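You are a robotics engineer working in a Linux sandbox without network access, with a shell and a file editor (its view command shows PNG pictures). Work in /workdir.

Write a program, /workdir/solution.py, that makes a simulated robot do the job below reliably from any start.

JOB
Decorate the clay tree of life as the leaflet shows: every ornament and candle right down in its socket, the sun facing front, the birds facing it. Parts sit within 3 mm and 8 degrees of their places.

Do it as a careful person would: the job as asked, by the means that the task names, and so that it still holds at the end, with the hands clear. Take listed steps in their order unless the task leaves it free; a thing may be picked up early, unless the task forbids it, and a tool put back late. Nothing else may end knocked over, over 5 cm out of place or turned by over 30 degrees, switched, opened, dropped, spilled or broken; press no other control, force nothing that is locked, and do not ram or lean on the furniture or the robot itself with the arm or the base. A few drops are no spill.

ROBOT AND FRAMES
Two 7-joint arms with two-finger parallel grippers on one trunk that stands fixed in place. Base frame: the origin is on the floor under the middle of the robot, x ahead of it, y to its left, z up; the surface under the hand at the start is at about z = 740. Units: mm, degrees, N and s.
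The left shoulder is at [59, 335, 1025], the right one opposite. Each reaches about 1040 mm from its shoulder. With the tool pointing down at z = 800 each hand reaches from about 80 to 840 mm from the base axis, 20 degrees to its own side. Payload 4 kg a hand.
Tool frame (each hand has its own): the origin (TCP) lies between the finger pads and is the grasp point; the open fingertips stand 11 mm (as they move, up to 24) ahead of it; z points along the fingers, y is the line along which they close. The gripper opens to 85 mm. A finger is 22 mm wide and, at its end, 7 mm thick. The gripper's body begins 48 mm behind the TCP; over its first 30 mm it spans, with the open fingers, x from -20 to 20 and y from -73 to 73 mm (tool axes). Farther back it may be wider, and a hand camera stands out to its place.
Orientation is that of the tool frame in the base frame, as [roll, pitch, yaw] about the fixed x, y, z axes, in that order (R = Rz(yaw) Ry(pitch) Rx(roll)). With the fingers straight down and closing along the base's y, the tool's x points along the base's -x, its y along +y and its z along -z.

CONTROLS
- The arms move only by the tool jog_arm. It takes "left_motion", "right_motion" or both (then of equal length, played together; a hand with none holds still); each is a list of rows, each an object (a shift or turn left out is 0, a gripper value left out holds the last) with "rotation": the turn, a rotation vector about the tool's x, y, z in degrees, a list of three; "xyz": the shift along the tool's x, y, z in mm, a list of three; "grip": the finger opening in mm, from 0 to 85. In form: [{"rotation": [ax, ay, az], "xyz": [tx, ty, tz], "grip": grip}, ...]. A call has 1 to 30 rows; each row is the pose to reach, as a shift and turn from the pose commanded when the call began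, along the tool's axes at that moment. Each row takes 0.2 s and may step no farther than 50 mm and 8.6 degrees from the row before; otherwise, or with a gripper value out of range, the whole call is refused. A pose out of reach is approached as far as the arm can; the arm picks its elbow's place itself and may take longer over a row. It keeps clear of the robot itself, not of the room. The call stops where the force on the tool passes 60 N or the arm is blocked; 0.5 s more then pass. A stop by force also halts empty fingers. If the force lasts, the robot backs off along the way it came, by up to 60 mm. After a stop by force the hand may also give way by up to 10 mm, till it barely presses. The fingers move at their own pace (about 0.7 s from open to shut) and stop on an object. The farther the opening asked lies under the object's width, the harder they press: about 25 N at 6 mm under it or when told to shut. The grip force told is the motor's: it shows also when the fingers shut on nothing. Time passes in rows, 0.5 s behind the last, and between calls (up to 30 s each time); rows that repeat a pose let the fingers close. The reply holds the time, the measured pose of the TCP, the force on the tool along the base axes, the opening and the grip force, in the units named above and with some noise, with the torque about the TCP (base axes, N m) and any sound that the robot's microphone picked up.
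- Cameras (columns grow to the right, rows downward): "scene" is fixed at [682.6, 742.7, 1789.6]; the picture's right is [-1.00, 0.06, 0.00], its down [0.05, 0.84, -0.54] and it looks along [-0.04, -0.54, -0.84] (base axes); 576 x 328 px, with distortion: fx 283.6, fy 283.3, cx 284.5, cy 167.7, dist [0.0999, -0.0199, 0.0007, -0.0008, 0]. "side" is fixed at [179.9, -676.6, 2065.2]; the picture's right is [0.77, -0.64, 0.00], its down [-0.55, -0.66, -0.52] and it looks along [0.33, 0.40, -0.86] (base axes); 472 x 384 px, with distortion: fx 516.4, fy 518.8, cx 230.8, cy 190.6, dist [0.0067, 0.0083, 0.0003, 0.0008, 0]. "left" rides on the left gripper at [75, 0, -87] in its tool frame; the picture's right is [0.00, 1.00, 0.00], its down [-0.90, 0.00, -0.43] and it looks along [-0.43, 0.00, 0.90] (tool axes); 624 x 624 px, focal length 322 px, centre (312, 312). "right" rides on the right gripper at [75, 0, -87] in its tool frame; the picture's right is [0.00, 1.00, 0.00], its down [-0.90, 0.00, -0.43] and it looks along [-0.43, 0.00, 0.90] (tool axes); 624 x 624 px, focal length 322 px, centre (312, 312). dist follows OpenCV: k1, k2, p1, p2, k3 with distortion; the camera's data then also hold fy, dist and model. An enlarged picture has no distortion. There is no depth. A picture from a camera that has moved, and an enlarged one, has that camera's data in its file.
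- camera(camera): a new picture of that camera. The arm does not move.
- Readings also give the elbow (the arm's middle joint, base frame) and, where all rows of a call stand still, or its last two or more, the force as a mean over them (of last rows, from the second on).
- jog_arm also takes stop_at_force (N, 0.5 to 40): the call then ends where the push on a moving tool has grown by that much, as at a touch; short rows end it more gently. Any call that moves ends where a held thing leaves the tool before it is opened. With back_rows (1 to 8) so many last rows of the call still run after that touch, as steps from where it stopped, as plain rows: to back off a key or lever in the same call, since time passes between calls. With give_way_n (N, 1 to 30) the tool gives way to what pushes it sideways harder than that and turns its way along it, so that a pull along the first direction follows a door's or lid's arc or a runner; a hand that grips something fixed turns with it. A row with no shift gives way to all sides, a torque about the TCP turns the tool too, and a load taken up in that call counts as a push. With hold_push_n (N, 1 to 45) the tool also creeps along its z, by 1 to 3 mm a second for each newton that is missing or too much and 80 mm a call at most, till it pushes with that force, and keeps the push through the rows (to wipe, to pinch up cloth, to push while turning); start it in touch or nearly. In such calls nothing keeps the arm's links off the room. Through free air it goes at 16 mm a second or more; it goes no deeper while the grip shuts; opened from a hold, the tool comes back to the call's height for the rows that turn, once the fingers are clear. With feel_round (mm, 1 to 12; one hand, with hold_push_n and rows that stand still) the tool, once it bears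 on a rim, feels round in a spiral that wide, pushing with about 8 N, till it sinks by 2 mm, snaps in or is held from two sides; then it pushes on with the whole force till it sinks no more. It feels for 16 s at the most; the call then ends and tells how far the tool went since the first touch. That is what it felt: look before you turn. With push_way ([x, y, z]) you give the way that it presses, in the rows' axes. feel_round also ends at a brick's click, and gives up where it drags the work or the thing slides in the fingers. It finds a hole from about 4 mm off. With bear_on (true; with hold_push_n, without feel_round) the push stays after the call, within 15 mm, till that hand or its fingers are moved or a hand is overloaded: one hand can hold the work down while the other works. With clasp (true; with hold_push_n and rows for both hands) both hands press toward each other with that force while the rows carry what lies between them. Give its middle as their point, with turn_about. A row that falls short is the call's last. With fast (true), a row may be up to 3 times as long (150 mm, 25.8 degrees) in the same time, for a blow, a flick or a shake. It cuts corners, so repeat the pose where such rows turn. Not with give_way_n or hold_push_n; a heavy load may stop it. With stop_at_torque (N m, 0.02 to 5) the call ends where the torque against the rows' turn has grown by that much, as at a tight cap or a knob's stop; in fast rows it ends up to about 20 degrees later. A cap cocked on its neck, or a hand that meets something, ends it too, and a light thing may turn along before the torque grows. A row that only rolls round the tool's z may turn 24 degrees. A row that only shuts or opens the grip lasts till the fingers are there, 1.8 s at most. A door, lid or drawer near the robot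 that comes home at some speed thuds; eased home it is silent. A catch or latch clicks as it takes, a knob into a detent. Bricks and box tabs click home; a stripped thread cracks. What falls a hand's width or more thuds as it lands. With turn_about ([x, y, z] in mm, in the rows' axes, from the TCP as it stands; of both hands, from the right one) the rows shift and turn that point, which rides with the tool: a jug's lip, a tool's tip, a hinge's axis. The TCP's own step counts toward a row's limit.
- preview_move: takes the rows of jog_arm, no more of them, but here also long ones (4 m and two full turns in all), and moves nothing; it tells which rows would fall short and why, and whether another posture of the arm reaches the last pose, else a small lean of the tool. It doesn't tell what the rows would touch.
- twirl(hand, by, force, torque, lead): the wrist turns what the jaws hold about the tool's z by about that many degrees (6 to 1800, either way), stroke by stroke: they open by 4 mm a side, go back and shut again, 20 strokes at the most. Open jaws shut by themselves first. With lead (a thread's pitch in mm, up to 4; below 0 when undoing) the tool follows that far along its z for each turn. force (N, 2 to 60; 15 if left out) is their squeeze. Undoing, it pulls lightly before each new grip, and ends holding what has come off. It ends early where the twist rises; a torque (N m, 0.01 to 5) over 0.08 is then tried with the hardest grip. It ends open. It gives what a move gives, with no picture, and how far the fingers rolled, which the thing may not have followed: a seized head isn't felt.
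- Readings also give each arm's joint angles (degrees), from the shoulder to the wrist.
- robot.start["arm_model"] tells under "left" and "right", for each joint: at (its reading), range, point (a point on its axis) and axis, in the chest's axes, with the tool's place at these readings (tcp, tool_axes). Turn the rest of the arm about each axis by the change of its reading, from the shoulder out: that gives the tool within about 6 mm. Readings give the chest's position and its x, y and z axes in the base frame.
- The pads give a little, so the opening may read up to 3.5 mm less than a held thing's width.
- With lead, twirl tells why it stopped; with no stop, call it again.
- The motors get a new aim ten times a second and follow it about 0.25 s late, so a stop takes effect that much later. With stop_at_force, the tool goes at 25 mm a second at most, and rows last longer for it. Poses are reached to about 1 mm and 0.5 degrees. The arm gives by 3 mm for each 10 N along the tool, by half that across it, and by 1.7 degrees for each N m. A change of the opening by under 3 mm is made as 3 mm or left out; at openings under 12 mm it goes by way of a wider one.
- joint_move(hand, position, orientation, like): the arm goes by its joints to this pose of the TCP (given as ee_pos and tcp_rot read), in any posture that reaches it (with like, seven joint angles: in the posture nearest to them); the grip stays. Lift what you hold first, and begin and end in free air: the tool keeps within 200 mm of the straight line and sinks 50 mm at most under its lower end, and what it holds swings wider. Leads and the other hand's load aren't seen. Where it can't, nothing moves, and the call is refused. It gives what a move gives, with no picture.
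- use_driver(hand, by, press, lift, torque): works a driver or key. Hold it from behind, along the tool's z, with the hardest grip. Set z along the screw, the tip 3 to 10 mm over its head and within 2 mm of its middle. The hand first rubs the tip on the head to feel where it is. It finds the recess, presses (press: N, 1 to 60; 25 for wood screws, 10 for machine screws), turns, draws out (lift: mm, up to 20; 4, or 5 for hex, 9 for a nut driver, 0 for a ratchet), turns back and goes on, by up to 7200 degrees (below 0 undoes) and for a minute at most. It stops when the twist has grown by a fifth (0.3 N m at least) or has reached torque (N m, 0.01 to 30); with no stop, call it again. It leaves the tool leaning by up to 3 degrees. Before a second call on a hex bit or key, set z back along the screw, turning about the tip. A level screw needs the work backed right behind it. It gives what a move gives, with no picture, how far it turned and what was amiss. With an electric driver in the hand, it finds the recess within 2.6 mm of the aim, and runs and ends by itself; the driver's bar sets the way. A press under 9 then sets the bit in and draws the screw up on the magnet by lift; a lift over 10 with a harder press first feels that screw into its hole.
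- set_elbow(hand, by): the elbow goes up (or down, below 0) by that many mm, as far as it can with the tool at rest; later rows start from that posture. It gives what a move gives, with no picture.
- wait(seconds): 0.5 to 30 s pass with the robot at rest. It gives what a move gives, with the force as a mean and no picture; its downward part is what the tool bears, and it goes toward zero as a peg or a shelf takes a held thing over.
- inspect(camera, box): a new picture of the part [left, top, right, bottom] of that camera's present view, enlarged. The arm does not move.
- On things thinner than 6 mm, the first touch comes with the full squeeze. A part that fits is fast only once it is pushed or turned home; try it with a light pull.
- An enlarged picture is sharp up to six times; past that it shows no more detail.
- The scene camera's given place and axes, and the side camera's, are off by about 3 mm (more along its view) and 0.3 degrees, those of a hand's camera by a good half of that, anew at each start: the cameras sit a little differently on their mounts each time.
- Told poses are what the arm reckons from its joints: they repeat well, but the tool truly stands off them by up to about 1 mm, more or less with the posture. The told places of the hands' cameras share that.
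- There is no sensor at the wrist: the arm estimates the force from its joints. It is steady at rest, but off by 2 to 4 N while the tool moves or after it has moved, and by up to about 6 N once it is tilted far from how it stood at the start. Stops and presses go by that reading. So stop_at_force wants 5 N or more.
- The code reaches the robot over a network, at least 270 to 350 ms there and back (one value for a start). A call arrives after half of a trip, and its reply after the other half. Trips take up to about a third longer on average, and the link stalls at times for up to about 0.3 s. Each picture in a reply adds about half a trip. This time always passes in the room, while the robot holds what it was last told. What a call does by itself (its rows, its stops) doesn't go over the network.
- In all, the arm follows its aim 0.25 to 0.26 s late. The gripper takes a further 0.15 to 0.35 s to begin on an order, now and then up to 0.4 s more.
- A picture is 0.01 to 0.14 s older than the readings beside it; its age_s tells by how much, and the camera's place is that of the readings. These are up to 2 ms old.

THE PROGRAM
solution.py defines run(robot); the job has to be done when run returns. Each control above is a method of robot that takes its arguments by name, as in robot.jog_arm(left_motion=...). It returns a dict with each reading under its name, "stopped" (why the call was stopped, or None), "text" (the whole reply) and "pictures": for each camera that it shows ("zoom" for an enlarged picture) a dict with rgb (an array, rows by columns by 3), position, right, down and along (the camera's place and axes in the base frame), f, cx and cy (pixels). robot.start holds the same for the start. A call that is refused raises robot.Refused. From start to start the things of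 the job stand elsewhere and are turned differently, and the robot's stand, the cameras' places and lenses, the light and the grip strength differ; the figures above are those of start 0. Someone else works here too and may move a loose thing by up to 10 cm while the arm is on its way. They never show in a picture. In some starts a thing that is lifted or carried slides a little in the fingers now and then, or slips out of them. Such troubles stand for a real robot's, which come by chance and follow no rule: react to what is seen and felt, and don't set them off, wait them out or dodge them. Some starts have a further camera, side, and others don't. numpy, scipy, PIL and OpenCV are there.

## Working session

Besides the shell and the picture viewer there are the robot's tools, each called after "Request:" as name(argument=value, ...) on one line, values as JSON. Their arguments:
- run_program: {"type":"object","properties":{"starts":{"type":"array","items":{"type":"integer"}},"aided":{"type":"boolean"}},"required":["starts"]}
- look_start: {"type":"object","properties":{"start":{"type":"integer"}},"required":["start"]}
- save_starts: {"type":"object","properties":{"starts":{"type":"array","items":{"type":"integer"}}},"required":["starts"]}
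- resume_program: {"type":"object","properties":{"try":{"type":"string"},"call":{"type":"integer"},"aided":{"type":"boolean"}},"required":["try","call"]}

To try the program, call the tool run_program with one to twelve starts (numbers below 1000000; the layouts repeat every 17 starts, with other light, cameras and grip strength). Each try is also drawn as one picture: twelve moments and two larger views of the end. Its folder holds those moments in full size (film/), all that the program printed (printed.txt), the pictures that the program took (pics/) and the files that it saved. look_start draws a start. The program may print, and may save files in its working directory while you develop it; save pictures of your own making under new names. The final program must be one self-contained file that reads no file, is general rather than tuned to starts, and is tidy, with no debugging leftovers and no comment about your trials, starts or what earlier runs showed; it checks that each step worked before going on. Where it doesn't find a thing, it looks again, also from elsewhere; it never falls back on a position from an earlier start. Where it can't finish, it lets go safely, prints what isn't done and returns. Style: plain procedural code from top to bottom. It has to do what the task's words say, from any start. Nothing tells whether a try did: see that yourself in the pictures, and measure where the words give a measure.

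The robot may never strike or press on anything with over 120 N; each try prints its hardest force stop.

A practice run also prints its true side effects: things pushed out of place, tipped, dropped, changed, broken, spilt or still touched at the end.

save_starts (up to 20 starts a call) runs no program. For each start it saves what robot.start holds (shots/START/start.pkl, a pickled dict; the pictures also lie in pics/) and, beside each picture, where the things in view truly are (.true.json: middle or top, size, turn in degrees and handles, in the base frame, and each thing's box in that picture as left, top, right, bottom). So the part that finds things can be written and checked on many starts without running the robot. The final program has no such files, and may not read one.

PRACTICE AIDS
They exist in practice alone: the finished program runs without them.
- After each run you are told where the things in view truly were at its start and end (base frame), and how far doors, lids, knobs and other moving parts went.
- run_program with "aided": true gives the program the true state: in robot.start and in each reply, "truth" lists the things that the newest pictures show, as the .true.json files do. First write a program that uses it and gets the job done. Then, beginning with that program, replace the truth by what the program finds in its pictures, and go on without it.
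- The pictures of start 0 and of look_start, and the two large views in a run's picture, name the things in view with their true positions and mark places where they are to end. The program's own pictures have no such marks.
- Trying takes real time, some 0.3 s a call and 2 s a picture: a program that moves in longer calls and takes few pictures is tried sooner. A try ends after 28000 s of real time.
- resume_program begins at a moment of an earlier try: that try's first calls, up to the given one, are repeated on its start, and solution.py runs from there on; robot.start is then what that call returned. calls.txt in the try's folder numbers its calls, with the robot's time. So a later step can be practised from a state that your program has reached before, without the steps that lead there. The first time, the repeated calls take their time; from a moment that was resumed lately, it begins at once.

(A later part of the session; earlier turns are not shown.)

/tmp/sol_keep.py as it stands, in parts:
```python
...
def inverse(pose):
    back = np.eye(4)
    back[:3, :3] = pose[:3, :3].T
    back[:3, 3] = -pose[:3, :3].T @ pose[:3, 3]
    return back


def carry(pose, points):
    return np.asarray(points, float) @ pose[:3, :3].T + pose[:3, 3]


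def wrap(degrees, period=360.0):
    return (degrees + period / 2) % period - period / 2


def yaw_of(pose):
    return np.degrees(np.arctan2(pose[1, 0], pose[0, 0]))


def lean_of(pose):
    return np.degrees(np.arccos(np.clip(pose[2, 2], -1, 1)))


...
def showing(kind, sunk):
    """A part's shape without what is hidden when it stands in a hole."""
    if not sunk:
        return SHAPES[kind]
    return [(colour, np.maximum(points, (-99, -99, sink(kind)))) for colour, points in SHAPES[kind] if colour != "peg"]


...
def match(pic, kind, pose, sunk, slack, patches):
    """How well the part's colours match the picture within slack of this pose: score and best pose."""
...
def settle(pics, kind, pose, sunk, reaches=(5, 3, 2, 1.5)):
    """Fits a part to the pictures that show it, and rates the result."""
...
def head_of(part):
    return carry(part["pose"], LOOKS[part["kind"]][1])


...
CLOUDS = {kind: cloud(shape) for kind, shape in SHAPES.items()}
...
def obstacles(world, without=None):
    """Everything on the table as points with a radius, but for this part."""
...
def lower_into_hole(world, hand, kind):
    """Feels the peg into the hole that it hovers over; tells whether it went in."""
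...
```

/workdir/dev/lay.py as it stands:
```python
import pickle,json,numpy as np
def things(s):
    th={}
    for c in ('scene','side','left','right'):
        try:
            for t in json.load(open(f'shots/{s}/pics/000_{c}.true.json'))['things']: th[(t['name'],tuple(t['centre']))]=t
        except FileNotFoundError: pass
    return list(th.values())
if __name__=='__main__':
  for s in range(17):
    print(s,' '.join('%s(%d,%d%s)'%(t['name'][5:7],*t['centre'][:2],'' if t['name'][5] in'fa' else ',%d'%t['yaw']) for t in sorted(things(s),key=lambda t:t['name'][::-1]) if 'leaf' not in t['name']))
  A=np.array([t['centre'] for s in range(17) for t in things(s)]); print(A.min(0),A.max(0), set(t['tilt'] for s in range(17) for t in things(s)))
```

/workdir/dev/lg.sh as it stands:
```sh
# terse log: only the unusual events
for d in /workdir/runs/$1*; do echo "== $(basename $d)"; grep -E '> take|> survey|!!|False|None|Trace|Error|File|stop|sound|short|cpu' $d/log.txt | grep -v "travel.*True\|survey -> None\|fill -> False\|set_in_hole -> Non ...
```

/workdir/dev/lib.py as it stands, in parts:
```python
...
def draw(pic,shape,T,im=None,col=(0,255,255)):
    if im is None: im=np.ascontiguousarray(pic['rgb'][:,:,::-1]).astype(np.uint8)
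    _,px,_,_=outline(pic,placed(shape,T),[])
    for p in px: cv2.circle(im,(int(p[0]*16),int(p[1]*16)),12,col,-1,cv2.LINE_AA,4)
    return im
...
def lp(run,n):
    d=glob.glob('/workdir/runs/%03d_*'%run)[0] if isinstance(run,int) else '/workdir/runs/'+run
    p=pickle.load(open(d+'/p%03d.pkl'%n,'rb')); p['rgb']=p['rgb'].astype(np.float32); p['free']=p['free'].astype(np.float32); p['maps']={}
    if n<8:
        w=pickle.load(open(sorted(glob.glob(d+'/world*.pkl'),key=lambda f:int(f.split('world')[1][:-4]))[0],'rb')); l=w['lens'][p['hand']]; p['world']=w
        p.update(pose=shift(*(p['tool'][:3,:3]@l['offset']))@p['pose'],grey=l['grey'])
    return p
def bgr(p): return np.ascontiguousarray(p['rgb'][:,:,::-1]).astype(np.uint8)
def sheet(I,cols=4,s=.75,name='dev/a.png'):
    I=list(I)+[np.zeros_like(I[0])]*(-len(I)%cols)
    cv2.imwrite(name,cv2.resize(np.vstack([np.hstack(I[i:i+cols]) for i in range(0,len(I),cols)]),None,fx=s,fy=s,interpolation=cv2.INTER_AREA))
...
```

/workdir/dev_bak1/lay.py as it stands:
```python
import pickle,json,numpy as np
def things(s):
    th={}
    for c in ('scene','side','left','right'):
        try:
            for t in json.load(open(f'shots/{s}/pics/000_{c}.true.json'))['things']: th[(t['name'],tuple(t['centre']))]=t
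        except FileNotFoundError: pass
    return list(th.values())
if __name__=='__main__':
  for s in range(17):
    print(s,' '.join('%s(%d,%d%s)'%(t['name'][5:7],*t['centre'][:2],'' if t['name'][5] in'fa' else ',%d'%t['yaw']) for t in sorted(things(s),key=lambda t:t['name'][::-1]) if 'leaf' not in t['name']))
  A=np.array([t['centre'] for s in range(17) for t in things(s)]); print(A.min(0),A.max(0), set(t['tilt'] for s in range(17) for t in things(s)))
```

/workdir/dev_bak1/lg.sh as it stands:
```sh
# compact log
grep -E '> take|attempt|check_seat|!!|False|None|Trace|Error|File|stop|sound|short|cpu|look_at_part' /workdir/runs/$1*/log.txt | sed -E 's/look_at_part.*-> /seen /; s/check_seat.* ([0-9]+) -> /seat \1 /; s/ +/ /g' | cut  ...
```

Request:
resume_program(try="014_start5", call=161)

```text
start 5: the program ran to its end; ended at 337 s after 2 calls; force stops 0; side effects: none; picture: runs/015_start5/film.png
truly, at the start (base frame, mm): clay tree middle [635.0, 125.0, 832.0], turned -90.0 degrees; clay apple middle [839.0, 519.0, 764.0], turned 177.0 degrees; clay apple middle [794.0, -74.0, 764.0], turned 144.0 degrees; clay flower middle [498.0, 275.0, 762.0], turned -61.0 degrees; clay flower middle [748.0, -142.0, 762.0], turned -116.0 degrees; clay leaf middle [624.0, 362.0, 776.0], turned -81.0 degrees; clay leaf middle [525.0, -96.0, 776.0], turned -115.0 degrees; clay flower middle [483.0, 165.0, 762.0], turned 119.0 degrees; clay flower middle [765.0, 1.0, 762.0], turned 100.0 degrees; clay flower middle [483.0, 397.0, 762.0], turned -109.0 degrees; clay flower middle [495.0, -284.0, 752.0], turned 127.0 degrees; clay leaf middle [683.0, 440.0, 776.0], turned -81.0 degrees; clay leaf middle [652.0, -155.0, 776.0], turned -115.0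 degrees; clay sun middle [752.0, 451.0, 778.0], turned -81.0 degrees; clay bird middle [672.0, 508.0, 773.0], turned -81.0 degrees; clay bird middle [560.0, -186.0, 773.0], turned -115.0 degrees
truly, at the end (base frame, mm): clay tree middle [635.0, 125.0, 832.0], turned -90.0 degrees; clay apple middle [570.0, 157.0, 818.0], turned -175.0 degrees; clay apple middle [570.0, 93.0, 818.0], turned 155.0 degrees; clay flower middle [570.0, 219.0, 811.0], turned -90.0 degrees; clay flower middle [748.0, -142.0, 762.0], turned -116.0 degrees; clay leaf middle [570.0, 279.0, 814.0], turned -91.0 degrees; clay leaf middle [525.0, -96.0, 776.0], turned -115.0 degrees; clay flower middle [483.0, 165.0, 762.0], turned 119.0 degrees; clay flower middle [765.0, 1.0, 762.0], turned 100.0 degrees; clay flower middle [483.0, 397.0, 762.0], turned -109.0 degrees; clay flower middle [495.0, -284.0, 752.0], turned 127.0 degrees; clay leaf middle [683.0, 440.0, 776.0], turned -81.0 degrees; clay leaf middle [652.0, -155.0, 776.0], turned -115.0 degrees; clay sun middle [752.0, 451.0, 778.0], turned -81.0 degrees; clay bird middle [672.0, 508.0, 773.0], turned -81.0 degrees; clay bird middle [560.0, -186.0, 773.0], turned -115.0 degrees
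start [ 549.   67.  911. -310.   22.    0.] [4.9, 51.8, -62.0, 84.5, -122.6, -51.8, -27.9] [387.1, -310.9, 1289.8] 322.2
[-28.1, 3.0, -8.4, 99.8, 2.9, 67.7, 166.3]
True
up [ 548.   68. 1100. -310.   22.    0.] [7.4, 42.9, -69.9, 61.5, -134.4, -76.6, -14.6] [341.1, -302.8, 1337.1] 325.0
jm [ 410. -470. 1100.  -33.   10.   -0.] [-33.9, 2.4, -14.3, 95.0, 3.1, 73.2, 165.8] [69.9, -344.0, 1445.0] 336.8
t: 336.8
left_ee_pos: [411.2, 470.1, 1070.6]
left_tcp_rot: [179.9, 9.8, -147.4]
left_contact_force: [1.0, -1.3, 1.8]
left_ft_torque: [0.19, 0.14, 0.09]
left_grip_width: 85.2
left_grip_force: 0.0
left_joint angles: [-28.1, 3.0, -8.4, 99.8, 2.9, 67.7, 166.3]
left_elbow: [75.9, 345.0, 1444.8]
right_ee_pos: [410.3, -470.2, 1100.3]
right_tcp_rot: [-179.9, 9.7, 146.8]
right_contact_force: [-0.2, 1.9, -1.1]
right_ft_torque: [-0.2, 0.14, 0.09]
right_grip_width: 42.0
right_grip_force: 0.1
right_joint angles: [-33.9, 2.4, -14.3, 95.0, 3.1, 73.2, 165.8]
right_elbow: [69.9, -344.0, 1445.0]
chest position:
```

```bash
cd /workdir && cp /tmp/sol_keep.py solution.py; grep -c "lower_into_hole.*True" runs/01[34]*/log.txt | tr '\n' ' '; echo; grep -B9 -A9 "lower_into_hole.*False" runs/01[34]*/log.txt | grep -v " fit \|travel" | sed -E 's/runs\/(01.)_start([0-9]+)\/log.txt/\1_\2/; s/ +/ /g; s/T\([^)]*\) (socket[0-9]+|rack\S* \S+ \S+ \S+ \S+) \([^)]*\)/\1/' | cut -c1-150 | head -150
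```

```text
runs/013_start0/log.txt:18 runs/013_start3/log.txt:18 runs/013_start5/log.txt:17 runs/013_start7/log.txt:17 runs/014_start1/log.txt:17 runs/014_start13/log.txt:17 runs/014_start2/log.txt:17 runs/014_start4/log.txt:16 runs/014_start5/log.txt:16 runs/014_start6/log.txt:17 runs/014_start8/log.txt:17 runs/014_start9/log.txt:31 
013_0- look_in_hand pic53 leaf held T(15.0 0.2 51.2 y90.1 l156.7) -> True
013_0- look_at_holder pic53 socket10 -> T(651.2 102.2 739.6 y-43.6 l0.1)
013_0- look_in_hand pic54 leaf held T(14.9 0.2 50.2 y89.8 l158.4) -> True
013_0- look_at_holder pic54 socket10 -> T(651.1 102.2 739.6 y-43.6 l0.1)
013_0- #267 t562 jog 14 [520.8 206.7 891.7] F [-2.0 0.0 -0.2] w 24.0 gf 21.1 stopped in row 14 (right hand): the force on the tool changed by as much 
013_0: lower_into_hole right leaf -> False
013_0- look_in_hand pic55 leaf held T(15.3 0.1 49.8 y90.1 l158.4) -> True
013_0- look_at_holder pic55 socket10 -> T(651.0 102.1 739.6 y-43.6 l0.1)
013_0- #271 t570 jog 14 [520.3 206.5 886.6] F [-1.1 0.1 0.4] w 24.0 gf 21.3 
013_0- #272 t572 jog 7 [520.2 206.7 877.2] F [-1.5 0.1 1.0] w 24.0 gf 20.7 
013_0- lower_into_hole right leaf -> True
013_0- #273 t574 jog 1 [520.4 206.7 877.6] F [-1.5 0.1 1.2] w 38.0 gf 0.1 
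013_0- set_in_hole -> T(651.0 102.1 739.6 y-43.6 l0.1)
--
014_13- look_in_hand pic70 bird held T(16.3 0.0 51.2 y0.1 l147.8) -> True
014_13- look_at_holder pic70 rackT(483.8 363.4 745.8 y-90.0 l0.0) -> T(482.7 359.0 761.8 y-0.0 l0.0)
014_13- #352 t724 jog 14 [482.7 346.9 813.2] F [-1.3 -0.6 1.2] w 20.8 gf 22.4 stopped in row 12 (right hand): the force on the tool changed by as much
014_13: lower_into_hole right bird -> False
--
014_13- look_in_hand pic71 bird held T(16.2 0.0 51.6 y0.1 l147.5) -> True
014_13- look_at_holder pic71 rackT(483.8 363.4 745.8 y-90.0 l0.0) -> T(482.7 358.8 761.8 y-0.0 l0.0)
014_13- #356 t732 jog 14 [482.4 346.7 813.0] F [-1.7 -0.5 0.4] w 20.8 gf 22.8 stopped in row 14 (right hand): the force on the tool changed by as much
014_13: lower_into_hole right bird -> False
--
014_2- look_in_hand pic88 candle held T(7.7 0.9 62.6 y81.1 l170.8) -> True
014_2- look_at_holder pic88 socket15 -> T(600.1 -108.7 739.5 y-99.3 l0.1)
014_2- #421 t903 jog 14 [665.7 20.4 952.0] F [1.4 -1.1 1.4] w 13.6 gf 30.0 stopped in row 14 (left hand): the force on the tool changed by as much as 
014_2: lower_into_hole left candle -> False
014_2- look_in_hand pic89 candle held T(17.4 0.1 60.3 y80.9 l163.0) -> True
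014_2- look_at_holder pic89 socket15 -> T(600.1 -109.0 739.5 y-99.2 l0.1)
014_2- #425 t911 jog 14 [664.9 19.2 948.4] F [0.9 -2.0 4.5] w 13.6 gf 29.6 
014_2- #426 t914 jog 10 [665.4 19.4 940.2] F [-0.3 -0.9 -0.2] w 13.6 gf 29.5 stopped in row 9 (left hand): the force on the tool changed by as much as
014_2- lower_into_hole left candle -> True
014_2- #427 t916 jog 1 [665.8 19.9 940.5] F [-0.2 -0.1 0.2] w 27.6 gf 0.0 
014_2- set_in_hole -> T(600.1 -109.0 739.5 y-99.2 l0.1)
--
014_9- look_in_hand pic61 leaf held T(33.8 -0.4 39.5 y-1.1 l125.4) -> True
014_9- look_at_holder pic61 socket5 -> T(534.7 125.9 741.5 y-89.9 l0.2)
014_9- look_in_hand pic62 leaf held T(33.0 -0.4 41.3 y-0.6 l126.1) -> True
014_9- look_at_holder pic62 socket5 -> T(534.8 125.8 741.4 y-89.9 l0.2)
014_9- #278 t526 jog 14 [470.6 -43.7 852.4] F [0.3 1.5 3.4] w 6.8 gf 30.6 stopped in row 9 (right hand): the force on the tool changed by as much as w
014_9: lower_into_hole right leaf -> False
014_9- look_in_hand pic63 leaf held T(32.7 -0.3 42.4 y0.2 l125.4) -> True
014_9- look_at_holder pic63 socket5 -> T(534.7 126.0 741.3 y-89.9 l0.2)
014_9- #282 t533 jog 14 [471.2 -45.9 849.4] F [0.4 -0.9 3.2] w 6.8 gf 30.8 stopped in row 11 (right hand): the force on the tool changed by as much as
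014_9: lower_into_hole right leaf -> False
014_9- look_in_hand pic64 leaf held T(32.4 -0.2 43.6 y-0.3 l124.3) -> True
014_9- look_at_holder pic64 socket5 -> T(534.7 126.1 741.3 y-89.9 l0.2)
014_9- #286 t540 jog 14 [471.0 -47.3 849.6] F [-0.6 -1.2 1.7] w 6.8 gf 30.8 stopped in row 11 (right hand): the force on the tool changed by as much a
014_9: lower_into_hole right leaf -> False
014_9- look_in_hand pic65 leaf held T(32.1 -0.2 44.7 y-0.2 l123.3) -> True
014_9- look_at_holder pic65 socket5 -> T(534.5 126.1 741.3 y-89.9 l0.3)
014_9- #290 t548 jog 14 [471.0 -48.5 845.4] F [-0.8 0.0 4.2] w 6.8 gf 30.7 
014_9- #291 t551 jog 6 [471.3 -48.7 837.0] F [-0.4 0.3 3.1] w 6.8 gf 30.4 
014_9- lower_into_hole right leaf -> True
014_9- #292 t552 jog 1 [471.2 -48.7 836.9] F [-0.2 0.3 3.0] w 20.8 gf 0.0 
014_9- set_in_hole -> T(534.5 126.1 741.3 y-89.9 l0.3)
--
014_9- look_in_hand pic84 leaf held T(33.3 0.0 40.6 y-1.1 l126.9) -> True
014_9- look_at_holder pic84 socket5 -> T(534.9 125.9 741.5 y-89.9 l0.2)
014_9- look_in_hand pic85 leaf held T(32.6 0.1 42.2 y-1.5 l127.7) -> True
014_9- look_at_holder pic85 socket5 -> T(534.7 126.2 741.4 y-89.9 l0.2)
014_9- #375 t708 jog 14 [470.8 -42.3 853.9] F [-0.3 -0.7 5.1] w 7.2 gf 30.1 stopped in row 8 (right hand): the force on the tool changed by as much as
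014_9: lower_into_hole right leaf -> False
014_9- look_in_hand pic86 leaf held T(32.3 0.0 43.2 y-1.2 l126.9) -> True
014_9- look_at_holder pic86 socket5 -> T(534.8 125.9 741.5 y-89.9 l0.2)
014_9- #379 t714 jog 14 [471.2 -43.9 853.9] F [-0.1 0.9 2.7] w 7.2 gf 30.5 stopped in row 8 (right hand): the force on the tool changed by as much as 
014_9: lower_into_hole right leaf -> False
014_9- look_in_hand pic87 leaf held T(32.0 0.0 44.2 y-0.8 l126.1) -> True
014_9- look_at_holder pic87 socket5 -> T(534.6 125.8 741.3 y-89.9 l0.2)
014_9- #383 t722 jog 14 [471.1 -46.1 853.5] F [-1.4 1.3 2.3] w 7.2 gf 30.4 stopped in row 10 (right hand): the force on the tool changed by as much as
014_9: lower_into_hole right leaf -> False
014_9- look_in_hand pic88 leaf held T(31.7 -0.0 45.3 y-0.7 l125.1) -> True
014_9- look_at_holder pic88 socket5 -> T(534.7 126.0 741.3 y-89.9 l0.2)
014_9- #387 t729 jog 14 [470.7 -48.5 851.0] F [-0.3 0.9 2.4] w 7.2 gf 30.9 stopped in row 12 (right hand): the force on the tool changed by as much as
014_9: lower_into_hole right leaf -> False
014_9- set_in_hole -> None
014_9- > set_in_hole socket5 [469.5 -48.4 835.5 -270.6 54.8 0.2]
014_9- look_in_hand pic89 leaf held T(31.7 -0.1 46.1 y-0.5 l122.9) -> True
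014_9- look_at_holder pic89 socket5 -> T(534.7 125.7 741.5 y-89.9 l0.2)
014_9- look_in_hand pic90 leaf held T(31.1 -0.1 47.6 y-0.4 l122.9) -> True
--
014_9- look_in_hand pic109 leaf held T(33.4 -0.5 40.0 y-1.5 l126.6) -> True
014_9- look_at_holder pic109 socket5 -> T(534.7 125.9 741.4 y-89.9 l0.2)
014_9- look_in_hand pic110 leaf held T(32.7 -0.4 41.7 y-1.3 l127.1) -> True
014_9- look_at_holder pic110 socket5 -> T(534.6 126.0 741.2 y-89.9 l0.2)
014_9- #481 t903 jog 14 [471.3 -42.6 853.0] F [-1.0 -0.4 3.5] w 6.8 gf 30.5 stopped in row 9 (right hand): the force on the tool changed by as much as
014_9: lower_into_hole right leaf -> False
014_9- look_in_hand pic111 leaf held T(32.4 -0.3 42.9 y-1.1 l126.4) -> True
014_9- look_at_holder pic111 socket5 -> T(534.7 126.1 741.4 y-89.9 l0.2)
014_9- #485 t910 jog 14 [471.5 -44.8 852.1] F [-0.5 2.6 2.5] w 6.8 gf 30.7 stopped in row 9 (right hand): the force on the tool changed by as much as 
014_9: lower_into_hole right leaf -> False
014_9- look_in_hand pic112 leaf held T(32.1 -0.3 43.9 y-0.7 l125.4) -> True
014_9- look_at_holder pic112 socket5 -> T(534.7 125.9 741.1 y-89.9 l0.2)
014_9- #489 t917 jog 14 [471.2 -47.4 850.0] F [-0.4 1.0 2.2] w 6.8 gf 30.6 stopped in row 12 (right hand): the force on the tool changed by as much as
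014_9: lower_into_hole right leaf -> False
014_9- look_in_hand pic113 leaf held T(31.8 -0.2 45.1 y-0.8 l124.4) -> True
014_9- look_at_holder pic113 socket5 -> T(534.6 126.0 741.1 y-89.9 l0.2)
014_9- #493 t925 jog 14 [470.9 -48.3 846.2] F [-1.0 1.0 1.2] w 6.8 gf 31.2 
014_9- #494 t927 jog 6 [470.9 -48.5 838.1] F [0.1 1.0 3.1] w 6.8 gf 31.3 
014_9- lower_into_hole right leaf -> True
014_9- #495 t929 jog 1 [470.9 -48.5 838.0] F [-0.2 0.9 3.3] w 20.8 gf 0.0 
014_9- set_in_hole -> T(534.6 126.0 741.1 y-89.9 l0.2)
--
014_9- look_in_hand pic132 leaf held T(34.3 -0.4 40.0 y-0.8 l124.6) -> True
014_9- look_at_holder pic132 socket5 -> T(534.9 126.0 741.5 y-90.0 l0.2)
014_9- look_in_hand pic133 leaf held T(33.7 -0.3 41.5 y0.0 l124.7) -> True
014_9- look_at_holder pic133 socket5 -> T(534.9 125.7 741.3 y-90.0 l0.2)
014_9- #578 t1085 jog 14 [471.1 -44.7 850.7] F [-2.6 -0.6 4.2] w 6.8 gf 30.7 stopped in row 11 (right hand): the force on the tool changed by as much 
014_9: lower_into_hole right leaf -> False
014_9- look_in_hand pic134 leaf held T(33.3 -0.3 42.8 y-0.1 l123.8) -> True
014_9- look_at_holder pic134 socket5 -> T(534.7 125.9 741.5 y-90.0 l0.2)
014_9- #582 t1093 jog 14 [470.7 -46.0 846.4] F [-1.4 0.2 4.0] w 7.2 gf 30.2 
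014_9- #583 t1095 jog 6 [470.9 -46.1 838.1] F [-1.4 1.6 2.8] w 7.2 gf 30.4 
014_9- lower_into_hole right leaf -> True
014_9- #584 t1096 jog 1 [470.8 -46.1 838.1] F [-1.4 1.5 3.0] w 20.8 gf 0.0 
014_9- set_in_hole -> T(534.7 125.9 741.5 y-90.0 l0.2)
--
014_9- look_in_hand pic181 leaf held T(34.4 -0.3 39.7 y-1.1 l125.6) -> True
014_9- look_at_holder pic181 socket5 -> T(534.6 126.0 741.3 y-90.0 l0.2)
014_9- look_in_hand pic182 leaf held T(33.7 -0.2 41.5 y-0.8 l125.9) -> True
014_9- look_at_holder pic182 socket5 -> T(534.6 126.1 741.4 y-90.0 l0.2)
014_9- #803 t1524 jog 14 [470.9 -42.2 852.9] F [0.3 0.4 1.6] w 7.2 gf 31.1 stopped in row 9 (right hand): the force on the tool changed by as much as 
014_9: lower_into_hole right leaf -> False
014_9- look_in_hand pic183 leaf held T(33.3 -0.2 42.7 y-0.9 l125.1) -> True
014_9- look_at_holder pic183 socket5 -> T(534.5 126.0 741.2 y-90.0 l0.2)
014_9- #807 t1532 jog 14 [470.9 -45.3 850.0] F [-1.6 -0.8 2.6] w 7.2 gf 30.5 stopped in row 13 (right hand): the force on the tool changed by as much 
014_9: lower_into_hole right leaf -> False
014_9- look_in_hand pic184 leaf held T(33.0 -0.2 43.8 y-0.7 l124.0) -> True
014_9- look_at_holder pic184 socket5 -> T(534.8 125.9 741.2 y-90.0 l0.2)
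014_9- #811 t1540 jog 14 [470.8 -46.6 846.4] F [-0.7 0.9 1.6] w 7.2 gf 30.4 
014_9- #812 t1542 jog 7 [470.9 -46.8 837.6] F [0.7 -0.3 0.7] w 7.2 gf 30.4 
014_9- lower_into_hole right leaf -> True
014_9- #813 t1544 jog 1 [470.8 -46.8 837.5] F [0.0 0.7 2.0] w 20.8 gf 0.0 
014_9- set_in_hole -> T(534.8 125.9 741.2 y-90.0 l0.2)
```

```bash
cd /workdir && cat dev/v4.py; cat dev/v3.py; cat dev/v2.py; python3 - <<'EOF'
import pickle
p=pickle.load(open('runs/014_start1/p012.pkl','rb')); print(p['truth'][:3])
EOF
```

```text
# in-hand pictures with the pose that was fitted to them (taken from the next picture's world)
from lib import *
I=[]
for a in sys.argv[1:]:
    run,n=a.split(':'); n=int(n); p=lp(run,n); w=p['world']; im=bgr(p); load=dict(w['load']); look_in_hand(p,load)
    draw(p,SHAPES[load['kind']],p['tool']@load['held'],im)
    for t in p['truth'] or []:
        l=(np.array(t['centre'])-p['tool'][:3,3])@p['tool'][:3,:3]
        if np.linalg.norm(l)<40 and 'tree' not in t['name']:
            c=corners(load['kind']); mid=(c.min(0)+c.max(0))/2; print(n,'true',l,'tilt',t['tilt'],'fit',carry(load['held'],mid),round(lean_of(p['tool']@load['held']),1))
    cv2.putText(im,str(n),(5,25),0,.8,(0,0,255),2); I.append(im)
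sheet(I,3,.75)
# crops around a world point in the pictures n0..n1 of a run
from lib import *
run=sys.argv[1]; n0,n1=int(sys.argv[2]),int(sys.argv[3]); P=np.array(list(map(float,sys.argv[4:7]))); half=float(sys.argv[7]) if len(sys.argv)>7 else 50
I=[]
for n in range(n0,n1):
    p=lp(run,n)
    if not in_view(p,P): continue
    c=project(p,P); r=half*p['f']/depth(p,P); t=np.linspace(-r,r,200)
    im=sample(p['rgb'],np.dstack(np.meshgrid(c[0]+t,c[1]+t)))[:,:,::-1].astype(np.uint8).copy(); cv2.putText(im,str(n),(3,15),0,.5,(0,0,255),1); I.append(im)
import os
old=pickle.load(open('dev/crops.pkl','rb')) if os.environ.get('ADD') else []
I=old+I[:6]+[np.zeros_like(I[0])]*(-len(I[:6])%6); pickle.dump(I,open('dev/crops.pkl','wb')); sheet(I,6,1)
from lib import *
run=sys.argv[1]; I=[]
for n in map(int,sys.argv[2:]):
    p=lp(run,n); w=p['world']; im=bgr(p)
    if w['load']: draw(p,SHAPES[w['load']['kind']],p['tool']@w['load']['held'],im)
    for r in w['racks']:
        for h in RACK_HOLES: draw(p,[("hole", lathe([(3.4, 0)]) + h)],r,im,(0,255,0))
    if w['tree'] is not None: draw(p,tree_shape(w['filled']),w['tree'],im,(255,255,0))
    cv2.putText(im,str(n),(5,25),0,.8,(0,0,255),2); I.append(im)
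sheet(I,3,.75 if len(I)>2 else 1)
[{'name': 'clay tree', 'centre': [657.0, 142.0, 832.0], 'size': [351.0, 160.0, 185.0], 'yaw': 107.0, 'tilt': 0, 'foot_top_z': [740.0, 925.0]}, {'name': 'clay apple', 'centre': [682.0, 598.0, 764.0], 'size': [29.0, 29.0, 48.0], 'yaw': 178.0, 'tilt': 0, 'foot_top_z': [740.0, 788.0]}, {'name': 'clay apple', 'centre': [737.0, -326.0, 764.0], 'size': [29.0, 29.0, 48.0], 'yaw': 0.0, 'tilt': 0, 'foot_top_z': [740.0, 788.0]}]
```

```bash
cd /workdir && sh dev/lg.sh 014_start9 150 | head -30; ls runs/014_start9/world*.pkl | tr '\n' ' '; cat > dev/t10.py <<'EOF'
from lib import *
w=pickle.load(open(sys.argv[1],'rb')); print([ (r[:2,3],round(yaw_of(r))) for r in w['racks']])
for p in w['parts']:
    if lean_of(p['pose'])>20:
        print(p['kind'],p['pose'][:3,3],head_of(p),p['pose'][:3,2]); 
        for r in w['racks']: print('  in rack',carry(inverse(r),head_of(p)),carry(inverse(r),p['pose'][:3,3]))
        th=obstacles(w,p); print('  gap',(np.linalg.norm(th[:,None,:3]-carry(p['pose'],CLOUDS[p['kind']][:,:3]),axis=2)-th[:,3:]).min())
EOF
for f in runs/014_start9/world8.pkl runs/014_start5/world8.pkl runs/013_start3/world8.pkl runs/013_start7/world8.pkl; do echo $f; python3 dev/t10.py $f; done; python3 dev/v3.py 014_start9 0 8 643 -288 760 90
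```

```text
== 014_start9
[survey]
 > take way(right blue flower w36 c8.1 to socket7)
 check_seat  T(534.7 124.0 739.4 y-90.1 l0.1) 1 1.60 -> (apple T(469.3 92.4 798.3 y-96.6 l2.2) sunk1 sc0.89, False)
 check_seat  T(534.7 124.0 739.4 y-90.1 l0.1) 3 1.60 -> (yellow flower T(469.5 30.6 793.2 y-88.9 l2.2) sunk1 sc0.89, False)
 check_seat  T(534.7 124.0 739.4 y-90.1 l0.1) 5 1.60 -> (leaf T(469.4 -29.0 788.3 y-87.5 l2.5) sunk1 sc0.87, False)
 > take way(right leaf w7 c9.5 to socket5)
 #278 t526 jog 14 [470.6 -43.7 852.4]  w 6.8 gf 30.6 stop 9 : the force on the tool changed by as much as was asked; the commanded pose now lies on th
 lower_into_hole right leaf -> False
 #282 t533 jog 14 [471.2 -45.9 849.4]  w 6.8 gf 30.8 stop 11 : the force on the tool changed by as much as was asked; the commanded pose now lies on t
 lower_into_hole right leaf -> False
 #286 t540 jog 14 [471.0 -47.3 849.6]  w 6.8 gf 30.8 stop 11 : the force on the tool changed by as much as was asked; the commanded pose now lies on t
 lower_into_hole right leaf -> False
[survey]
 check_seat  T(534.9 124.2 739.3 y-90.1 l0.1) 1 1.60 -> (apple T(469.4 92.6 798.5 y-92.2 l2.3) sunk1 sc0.89, False)
 check_seat  T(534.9 124.2 739.3 y-90.1 l0.1) 3 1.60 -> (yellow flower T(469.6 30.8 793.4 y-91.0 l2.4) sunk1 sc0.89, False)
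 check_seat  T(534.9 124.2 739.3 y-90.1 l0.1) 5 1.60 -> (leaf T(469.4 -28.9 788.9 y-87.0 l2.5) sunk1 sc0.87, False)
 > take way(right leaf w7 c9.4 to socket5)
 #375 t708 jog 14 [470.8 -42.3 853.9]  w 7.2 gf 30.1 stop 8 : the force on the tool changed by as much as was asked; the commanded pose now lies on th
 lower_into_hole right leaf -> False
 #379 t714 jog 14 [471.2 -43.9 853.9]  w 7.2 gf 30.5 stop 8 : the force on the tool changed by as much as was asked; the commanded pose now lies on th
 lower_into_hole right leaf -> False
 #383 t722 jog 14 [471.1 -46.1 853.5]  w 7.2 gf 30.4 stop 10 : the force on the tool changed by as much as was asked; the commanded pose now lies on t
 lower_into_hole right leaf -> False
 #387 t729 jog 14 [470.7 -48.5 851.0]  w 7.2 gf 30.9 stop 12 : the force on the tool changed by as much as was asked; the commanded pose now lies on t
 lower_into_hole right leaf -> False
[survey]
 check_seat  T(534.9 124.0 738.9 y-90.1 l0.1) 1 1.60 -> (apple T(469.4 92.1 797.9 y-89.7 l2.6) sunk1 sc0.89, False)
 check_seat  T(534.9 124.0 738.9 y-90.1 l0.1) 3 1.60 -> (yellow flower T(469.7 30.7 793.0 y-90.4 l2.4) sunk1 sc0.90, False)
 check_seat  T(534.9 124.0 738.9 y-90.1 l0.1) 5 1.60 -> (leaf T(469.4 -29.1 788.4 y-87.4 l2.5) sunk1 sc0.87, False)
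runs/014_start9/world100.pkl runs/014_start9/world123.pkl runs/014_start9/world144.pkl runs/014_start9/world194.pkl runs/014_start9/world202.pkl runs/014_start9/world52.pkl runs/014_start9/world75.pkl runs/014_start9/world8.pkl runs/014_start9/world8.pkl
[(array([601.01, 451.09]), 81), (array([ 578.27, -206.25]), 37)]
blue flower [ 654.98 -268.08  740.58] [ 639.12 -296.34  756.27] [-0.44 -0.78  0.44]
  in rack [-731.37 -158.77   16.27] [-700.92 -169.84    0.58]
  in rack [  -5.84 -108.55   16.32] [ 23.85 -95.59   0.63]
  gap 1.4212567488748347
runs/014_start5/world8.pkl
[(array([678.24, 438.45]), 9), (array([ 562.31, -186.38]), 65)]
pink flower [ 513.11 -270.92  741.14] [ 492.03 -294.7   758.06] [-0.59 -0.66  0.47]
  in rack [-298.85 -694.88   18.05] [-274.3  -674.71    1.14]
  in rack [-127.87   17.95   18.11] [-97.41   8.88   1.19]
  gap 14.903378924817517
runs/013_start3/world8.pkl
[(array([665.12, 302.53]), 89), (array([ 662.83, -350.09]), 90)]
apple [ 631.82 -258.13  741.97] [ 623.63 -225.49  752.97] [-0.23  0.92  0.31]
  in rack [-528.79   30.19   13.02] [-561.24   21.3     2.01]
  in rack [124.54  39.38  12.94] [91.91 31.14  1.93]
  gap 11.949414487561397
runs/013_start7/world8.pkl
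[(array([614.51, 249.27]), 0), (array([ 667.15, -374.62]), 83)]
apple [ 755.66 -438.47  741.83] [ 788.84 -437.18  754.11] [0.94 0.04 0.35]
  in rack [ 174.99 -686.28   14.11] [ 141.82 -687.6     1.84]
  in rack [ -47.34 -128.38   14.09] [-52.64 -95.6    1.81]
  gap 13.475278319645053
```

View /workdir/dev/a.png

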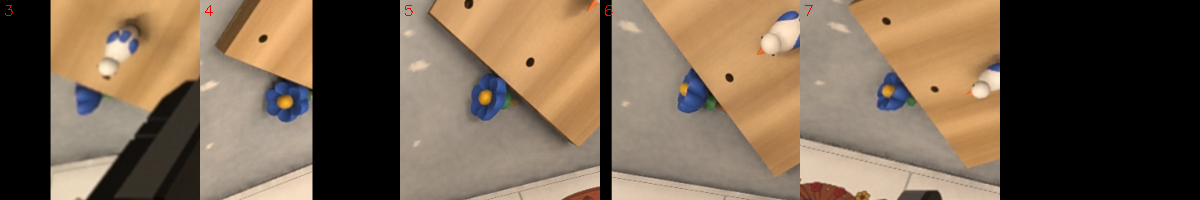

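```bash
cd /workdir && grep -n "blue flower" runs/014_start9/log.txt | cut -c1-220 | head -24; cat runs/014_start9/printed.txt; python3 - <<'EOF'
import json,glob
for s in (3,5,7,9,13,20,22,24,26,30):
    seen={}
    for f in glob.glob(f'shots/{s}/pics/*.true.json')+glob.glob(f'shots/{s}/*.true.json'):
        t=json.load(open(f)); t=t if isinstance(t,list) else t.get('things',t)
        for x in t:
            if x.get('tilt',0)>20: seen[tuple(x['centre'])]=x
    print(s,[(x['name'],x['centre'],x['yaw'],x['tilt']) for x in seen.values()])
EOF
```

```text
17:    blue flower T(356.8 290.1 740.0 y23.6 l0.1) sunk0 sc0.93
26:    blue flower T(655.0 -268.1 740.6 y-118.9 l64.2) sunk0 sc0.77
227: > take  way(right blue flower w36 c8.1 pick[352.3 288.1 790.2 23.6 21.9 -0.0] to socket7)
229:  look_at_part  right blue flower T(356.8 290.1 740.0 y23.6 l0.1) sunk0 sc0.93 -> blue flower T(357.5 293.6 740.3 y23.8 l0.3) sunk0 sc0.90
236:  look_in_hand pic41 blue flower held T(14.6 -0.8 49.6 y179.8 l158.3) -> True
240:  look_in_hand pic42 blue flower held T(14.9 -0.8 49.2 y179.8 l157.9) -> True
245:  lower_into_hole  right blue flower -> True
248: check_seat (pic43) T(534.8 127.0 741.2 y-89.9 l0.2) 7 -> (blue flower T(524.9 92.5 850.5 y-88.9 l0.7) sunk1 sc0.91, True)
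275:    blue flower T(654.9 -268.2 740.7 y-118.4 l64.3) sunk0 sc0.76
396:    blue flower T(654.8 -268.2 740.5 y-119.0 l63.9) sunk0 sc0.76
528:    blue flower T(655.0 -268.2 740.5 y-118.8 l64.0) sunk0 sc0.77
648:    blue flower T(654.9 -268.2 741.1 y-119.2 l63.8) sunk0 sc0.76
756:    blue flower T(654.9 -268.0 741.0 y-118.7 l64.4) sunk0 sc0.77
1062:    blue flower T(655.0 -268.2 740.7 y-118.9 l63.8) sunk0 sc0.76
1078:    blue flower T(655.1 -268.2 740.2 y-118.7 l64.0) sunk0 sc0.77
Not in place: blue flower
3 [('clay apple', [626.0, -237.0, 750.0], -136.0, 73)]
5 [('clay flower', [495.0, -284.0, 752.0], 127.0, 65)]
7 [('clay apple', [780.0, -437.0, 750.0], 123.0, 73)]
9 [('clay flower', [643.0, -288.0, 752.0], -179.0, 65)]
13 []
20 [('clay apple', [626.0, -237.0, 750.0], -136.0, 73)]
22 [('clay flower', [495.0, -284.0, 752.0], 127.0, 65)]
24 [('clay apple', [780.0, -437.0, 750.0], 123.0, 73)]
26 [('clay flower', [643.0, -288.0, 752.0], -179.0, 65)]
30 []
```

```bash
cd /workdir && grep -hE "^    .* l1[5-8][0-9]" runs/014_start[46]/log.txt | sort | uniq | head -8; python3 - <<'EOF'
import pickle,glob
for r in ('014_start4','014_start6'):
    seen={}
    for f in sorted(glob.glob(f'runs/{r}/p*.pkl'))[-8:]:
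        for t in pickle.load(open(f,'rb'))['truth'] or []:
            if t['tilt']>20: seen[tuple(t['centre'])]=t
    print(r,list(seen.values()))
EOF
cat > dev/t11.py <<'EOF'
# yaw errors of survey and close look for flat parts
from lib import *
import re,os
for d in sorted(glob.glob('runs/01[34]_*')):
    L=open(d+'/log.txt').read().split('\n'); truth=[]
    for n in range(1,9): truth+=pickle.load(open(d+'/p%03d.pkl'%n,'rb'))['truth'] or []
    out=[]
    for i,l in enumerate(L):
        m=re.match(r' *look_at_part +\w+ (leaf|sun|bird) T\((\S+) (\S+) (\S+) y(\S+) l.*-> \w+ T\((\S+) (\S+) (\S+) y(\S+) ',l)
        if m:
            w=[re.search(r' w(\d+) ',x).group(1) for x in L[max(i-14,0):i] if '> take' in x]
            v=list(map(float,m.groups()[1:])); t=[t for t in truth if np.hypot(t['centre'][0]-v[0],t['centre'][1]-v[1])<8]
            if t: P=360 if m.group(1)=='bird' else 180; out.append('%s%s %+.0f/%+.0f'%(m.group(1)[0],w[-1] if w else '?',wrap(v[3]-t[0]['yaw'],P),wrap(v[7]-t[0]['yaw'],P)))
    print(d[5:],' '.join(out))
EOF
python3 dev/t11.py
```

```text
    pink flower T(756.2 473.1 784.6 y-45.8 l179.6) sunk0 sc0.85
    pink flower T(756.5 472.9 784.3 y-45.8 l179.4) sunk0 sc0.85
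    pink flower T(756.5 473.3 784.3 y-106.0 l179.5) sunk0 sc0.82
    pink flower T(757.0 473.3 784.0 y-45.5 l179.5) sunk0 sc0.85
    pink flower T(757.1 473.4 783.7 y-45.1 l179.4) sunk0 sc0.84
    pink flower T(757.3 473.5 783.1 y-46.1 l179.5) sunk0 sc0.84
    pink flower T(757.5 473.5 783.0 y-46.5 l179.4) sunk0 sc0.84
    yellow flower T(541.4 -138.3 785.0 y-84.4 l179.5) sunk0 sc0.89
014_start4 [{'name': 'clay flower', 'centre': [758.0, 473.0, 762.0], 'size': [37.0, 37.0, 45.0], 'yaw': -106.0, 'tilt': 180, 'foot_top_z': [740.0, 785.0]}]
014_start6 [{'name': 'clay flower', 'centre': [542.0, -138.0, 762.0], 'size': [37.0, 37.0, 45.0], 'yaw': 36.0, 'tilt': 180, 'foot_top_z': [740.0, 785.0]}]
013_start0 l7 -2/-0 l7 -2/-1 l7 -0/+0 l24 -4/-1 b20 -0/+0 s12 +1/+0 b20 -1/-0
013_start3 l7 -0/+0 l7 -0/+0 l7 -0/-0 l7 +0/+0 b20 +1/+0 s12 -0/-2 b20 -0/-0
013_start5 l7 +1/+1 l7 +0/+0 l7 -1/-0 l7 +0/+0 b20 -1/+0 s12 +0/+0 b20 +0/+0
013_start7 l7 +0/-0 l7 -0/-1 l7 -2/-1 l7 +1/+1 b20 -0/+0 s12 +0/-0 b20 -1/-0
014_start1 l7 -3/-1 l7 -0/-0 l7 +1/+1 l24 +2/+0 b20 -1/+0 s12 -0/+0 b20 +0/+0
014_start13 l7 -0/-0 l7 +0/+0 l7 +0/+0 l7 +1/+0 b20 +0/+0 s12 +0/+0 b20 +0/+0
014_start2 l7 -0/-0 l7 +0/+0 l7 +1/-1 l7 +8/+5 b20 -0/+0 s12 +0/+0 b20 -0/-1
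014_start4 l7 -1/-1 l7 +0/+0 l7 +0/-0 l7 +0/+0 b20 -0/+0 s12 +0/+0 b20 -1/-0
014_start5 l7 +1/+1 l7 -1/+0 l7 +8/+3 l7 -2/-0 b20 +0/+0 s12 -1/+0 b20 +0/+0
014_start6 l7 +0/-0 l7 +0/-0 l7 +0/-0 l7 +1/+0 b20 -0/-0 s12 +0/+2 b20 -1/-1
014_start8 l7 -0/+1 l7 +1/+0 l7 +1/+1 l7 -0/-0 b20 -0/-0 s12 -0/+0 b20 +0/+0
014_start9 l7 +0/+0 l7 +2/+0 l7 -1/-0 l7 -1/-0 b20 -1/-0 s12 -0/-1 b20 +0/+0
```

```bash
cd /workdir && grep -A24 "leaf w24" runs/014_start1/log.txt | sed -E 's/ +/ /g' | cut -c1-190; grep -A22 "leaf w24" runs/013_start0/log.txt | grep -v "look_at_holder" | sed -E 's/ +/ /g' | cut -c1-190 | head -30; grep -B3 "look_at_part.*None" runs/014_start13/log.txt | sed -E 's/ +/ /g' | cut -c1-190
```

```text
 > take way(left leaf w24 c14.0 pick[693.0 -125.0 799.1 -6.1 22.1 -0.1] to socket11)
 travel left [666.8 -122.0 864.0 -6.1 22.1 -0.1] 38.00 -> True
 travel left [666.8 -122.0 864.0 -6.1 22.1 -0.1] 38.00 -> True
 look_at_part left leaf T(698.4 -125.7 746.0 y83.8 l0.2) sunk1 sc0.82 -> leaf T(699.6 -126.6 746.1 y82.3 l0.2) sunk1 sc0.90
 #257 t510 jog 13 [694.5 -125.8 799.9] F [-1.1 0.1 1.2] w 38.3 gf 0.1 
 #258 t512 jog 1 [694.5 -125.8 799.8] F [-1.0 0.3 0.8] w 24.1 gf 38.2 
 take -> True
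 > set_in_hole socket11 [613.3 302.5 877.5 16.4 22.0 -0.1]
 travel left [613.3 302.5 938.5 16.4 22.0 -0.1] -> True
 fit attempt d [0.4 0.2 -0.3] rot [-0.0 0.2 -0.1] sup 0.97
 look_in_hand pic53 leaf held T(14.9 0.2 52.2 y89.7 l157.8) -> True
 fit look_at_holder d [-0.4 -0.1 -0.7] rot [0.1 0.0 0.0] sup 0.91
 look_at_holder pic53 T(656.9 142.2 739.7 y106.9 l0.1) socket11 (2, 2, 1, 0.15 ..6) -> T(656.5 142.2 739.1 y106.9 l0.1)
 fit attempt d [-0.7 -0.3 0.6] rot [-0.0 -0.2 -0.4] sup 0.78
 fit attempt d [-1.0 -0.4 0.9] rot [0.1 -0.6 -1.8] sup 0.76
 fit attempt d [-0.9 -0.4 4.9] rot [0.1 -0.6 -1.8] sup 0.76
 fit attempt d [-12.3 -4.0 9.3] rot [-5.7 13.1 0.4] sup 0.42
 fit attempt d [-8.9 -2.8 0.1] rot [-3.1 11.0 -1.8] sup 0.76
 fit attempt d [-8.9 -2.8 4.1] rot [-3.1 11.0 -1.9] sup 0.76
 fit attempt d [-5.6 -1.8 5.5] rot [-4.5 12.2 -6.3] sup 0.86
 fit attempt d [7.0 2.0 0.0] rot [3.3 -12.1 -1.8] sup 0.76
 fit attempt d [7.0 2.0 4.0] rot [3.4 -12.0 -1.2] sup 0.76
 fit attempt d [-4.3 -1.6 8.2] rot [-2.5 2.5 0.8] sup 0.40
 fit attempt d [-17.2 -5.2 -2.7] rot [-6.7 23.4 -1.6] sup 0.76
 fit attempt d [-15.9 -4.7 -0.1] rot [-6.1 23.7 -1.3] sup 0.80
 > take way(right leaf w24 c14.3 pick[839.0 -178.1 799.1 -22.0 21.9 0.1] to socket10)
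 travel left [410.0 470.0 1070.0 33.0 10.0 0.0] -> True
 travel right [814.8 -168.4 864.0 -22.0 21.9 0.1] 38.00 -> True
 look_at_part right leaf T(843.9 -180.0 745.9 y68.0 l0.1) sunk1 sc0.82 -> leaf T(843.5 -180.4 746.1 y70.9 l0.6) sunk1 sc0.91
 #257 t542 jog 13 [838.6 -179.1 799.4] F [-0.7 0.5 1.1] w 37.6 gf 0.1 
 #258 t543 jog 1 [838.5 -179.2 799.0] F [-0.7 0.6 1.0] w 24.0 gf 20.7 
 take -> True
 > set_in_hole socket10 [518.9 205.5 876.9 46.6 21.7 -0.2]
 travel right [518.9 205.5 937.9 46.6 21.7 -0.2] -> True
 fit attempt d [-0.4 -0.4 -0.3] rot [-1.2 1.1 -0.1] sup 0.95
 look_in_hand pic53 leaf held T(15.0 0.2 51.2 y90.1 l156.7) -> True
 fit attempt d [-0.2 -0.2 0.9] rot [1.2 -1.1 0.3] sup 0.97
 look_in_hand pic54 leaf held T(14.9 0.2 50.2 y89.8 l158.4) -> True
 #267 t562 jog 14 [520.8 206.7 891.7] F [-2.0 0.0 -0.2] w 24.0 gf 21.1 stopped in row 14 (right hand): the force on the tool changed by as much as was asked; the commanded pose now lies on t
 lower_into_hole right leaf -> False
 fit attempt d [-0.3 -0.4 0.3] rot [0.0 -0.0 -0.3] sup 0.94
 look_in_hand pic55 leaf held T(15.3 0.1 49.8 y90.1 l158.4) -> True
 > take way(left bird w20 c5.6 pick[483.8 358.0 793.1 90.0 22.0 0.0] to socket14)
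 travel right [410.0 -470.0 1070.0 -33.0 10.0 0.0] -> True
 travel left [483.8 331.7 858.1 90.0 22.0 0.0] 34.50 -> True
 look_at_part left bird T(483.8 363.4 745.8 y-90.0 l0.0) sunk1 sc1.00 -> None
--
 > take way(right candle w14 c0.0 pick[646.8 -195.7 807.0 -278.6 21.8 -0.1] to socket16)
 travel right [642.8 -221.4 872.0 -278.6 21.8 -0.1] 28.00 -> True
 travel right [642.8 -221.4 872.0 -278.6 21.8 -0.1] 28.00 -> True
 look_at_part right candle T(647.6 -190.6 743.4 y1.3 l0.2) sunk1 sc0.67 -> None
```

```bash
cd /workdir && grep -A45 "leaf w24" runs/014_start1/log.txt | tail -18 | grep -v "fit att" | sed -E 's/ +/ /g' | cut -c1-150; grep -n -B8 "candle.*-> None" runs/014_start13/log.txt | grep -o "pic[0-9]*" | tail -1;  python3 - <<'EOF'
import sys; sys.path.insert(0,'dev')
from lib import *
I=[]
for n in (54,55):
    p=lp('014_start1',n); im=bgr(p); I.append(im)
    print([ (t['centre'],t['yaw'],t['tilt']) for t in p['truth'] if 'leaf' in t['name'] and abs(t['centre'][1]-302)<15], yaw_of(p['tool']))
import os
for f in sorted(glob.glob('runs/014_start13/p*.pkl')):
    n=int(f[-7:-4]); p=lp('014_start13',n)
    if np.linalg.norm(p['tool'][:3,3]-(642.8,-221.4,872))<4:
        part=[q for q in p['world']['parts'] if q['kind']=='candle' and abs(q['pose'][1,3]+190)<9][0]
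        _,pose=match(p,'candle',part['pose'],True,10,{}); s=settle([p],'candle',pose,True,(4,3,2,1.2,.8)); print(n,s['score'],s['support'],s['pose'][:3,3])
        I.append(draw(p,showing('candle',True),s['pose']))
sheet(I[:4],4,.6)
EOF
```

```text
 look_in_hand pic54 leaf held T(13.7 0.1 55.6 y94.9 l156.7) -> True
 fit look_at_holder d [-0.1 0.1 0.0] rot [0.0 -0.0 -0.0] sup 0.94
 look_at_holder pic54 T(656.5 142.2 739.1 y106.9 l0.1) socket11 (0.60, 0.60, 0.20, 0.05 ..6) -> T(656.3 142.3 739.1 y106.9 l0.1)
 #267 t530 jog 14 [610.6 299.6 892.0] F [1.2 2.0 4.8] w 24.1 gf 38.3 
 #268 t533 jog 8 [610.7 300.1 880.4] F [2.8 1.7 2.3] w 24.1 gf 38.4 
 lower_into_hole left leaf -> True
 #269 t534 jog 1 [609.7 299.4 879.3] F [0.0 1.1 1.2] w 38.0 gf 0.1 
 set_in_hole -> T(656.3 142.3 739.1 y106.9 l0.1)
 check_seat (pic55) T(656.3 142.3 739.1 y106.9 l0.1) 11 -> (leaf T(617.3 303.9 823.7 y112.5 l0.3) sunk1 sc0.80, True)
fill -> True
> fill 16
 > take way(left candle w14 c0.1 pick[706.6 509.7 806.9 330.5 22.1 0.0] to socket16)
 travel left [683.7 522.6 871.8 330.5 22.1 0.0] 28.00 -> True
 travel left [683.7 522.6 871.8 330.5 22.1 0.0] 28.00 -> True
 look_at_part left candle T(711.5 507.0 743.4 y10.5 l0.1) sunk1 sc0.75 -> candle T(712.0 508.9 743.4 y33.4 l0.5) sunk1 sc0.77
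 #279 t558 jog 13 [707.3 509.5 807.3] F [1.0 0.2 2.2] w 28.1 gf 0.1 
 #280 t559 jog 1 [707.7 508.4 807.8] F [0.7 0.5 2.1] w 13.9 gf 25.9 
pic
[([674.0, 309.0, 814.0], -73.0, 0), ([618.0, 304.0, 882.0], -73.0, 0)] -163.42377774453936
[([673.0, 309.0, 814.0], -73.0, 0), ([617.0, 304.0, 854.0], -66.0, 0)] -158.00710340311238
164 0.2859910160303116 0.1625 [ 652.03 -178.79  743.46]
```

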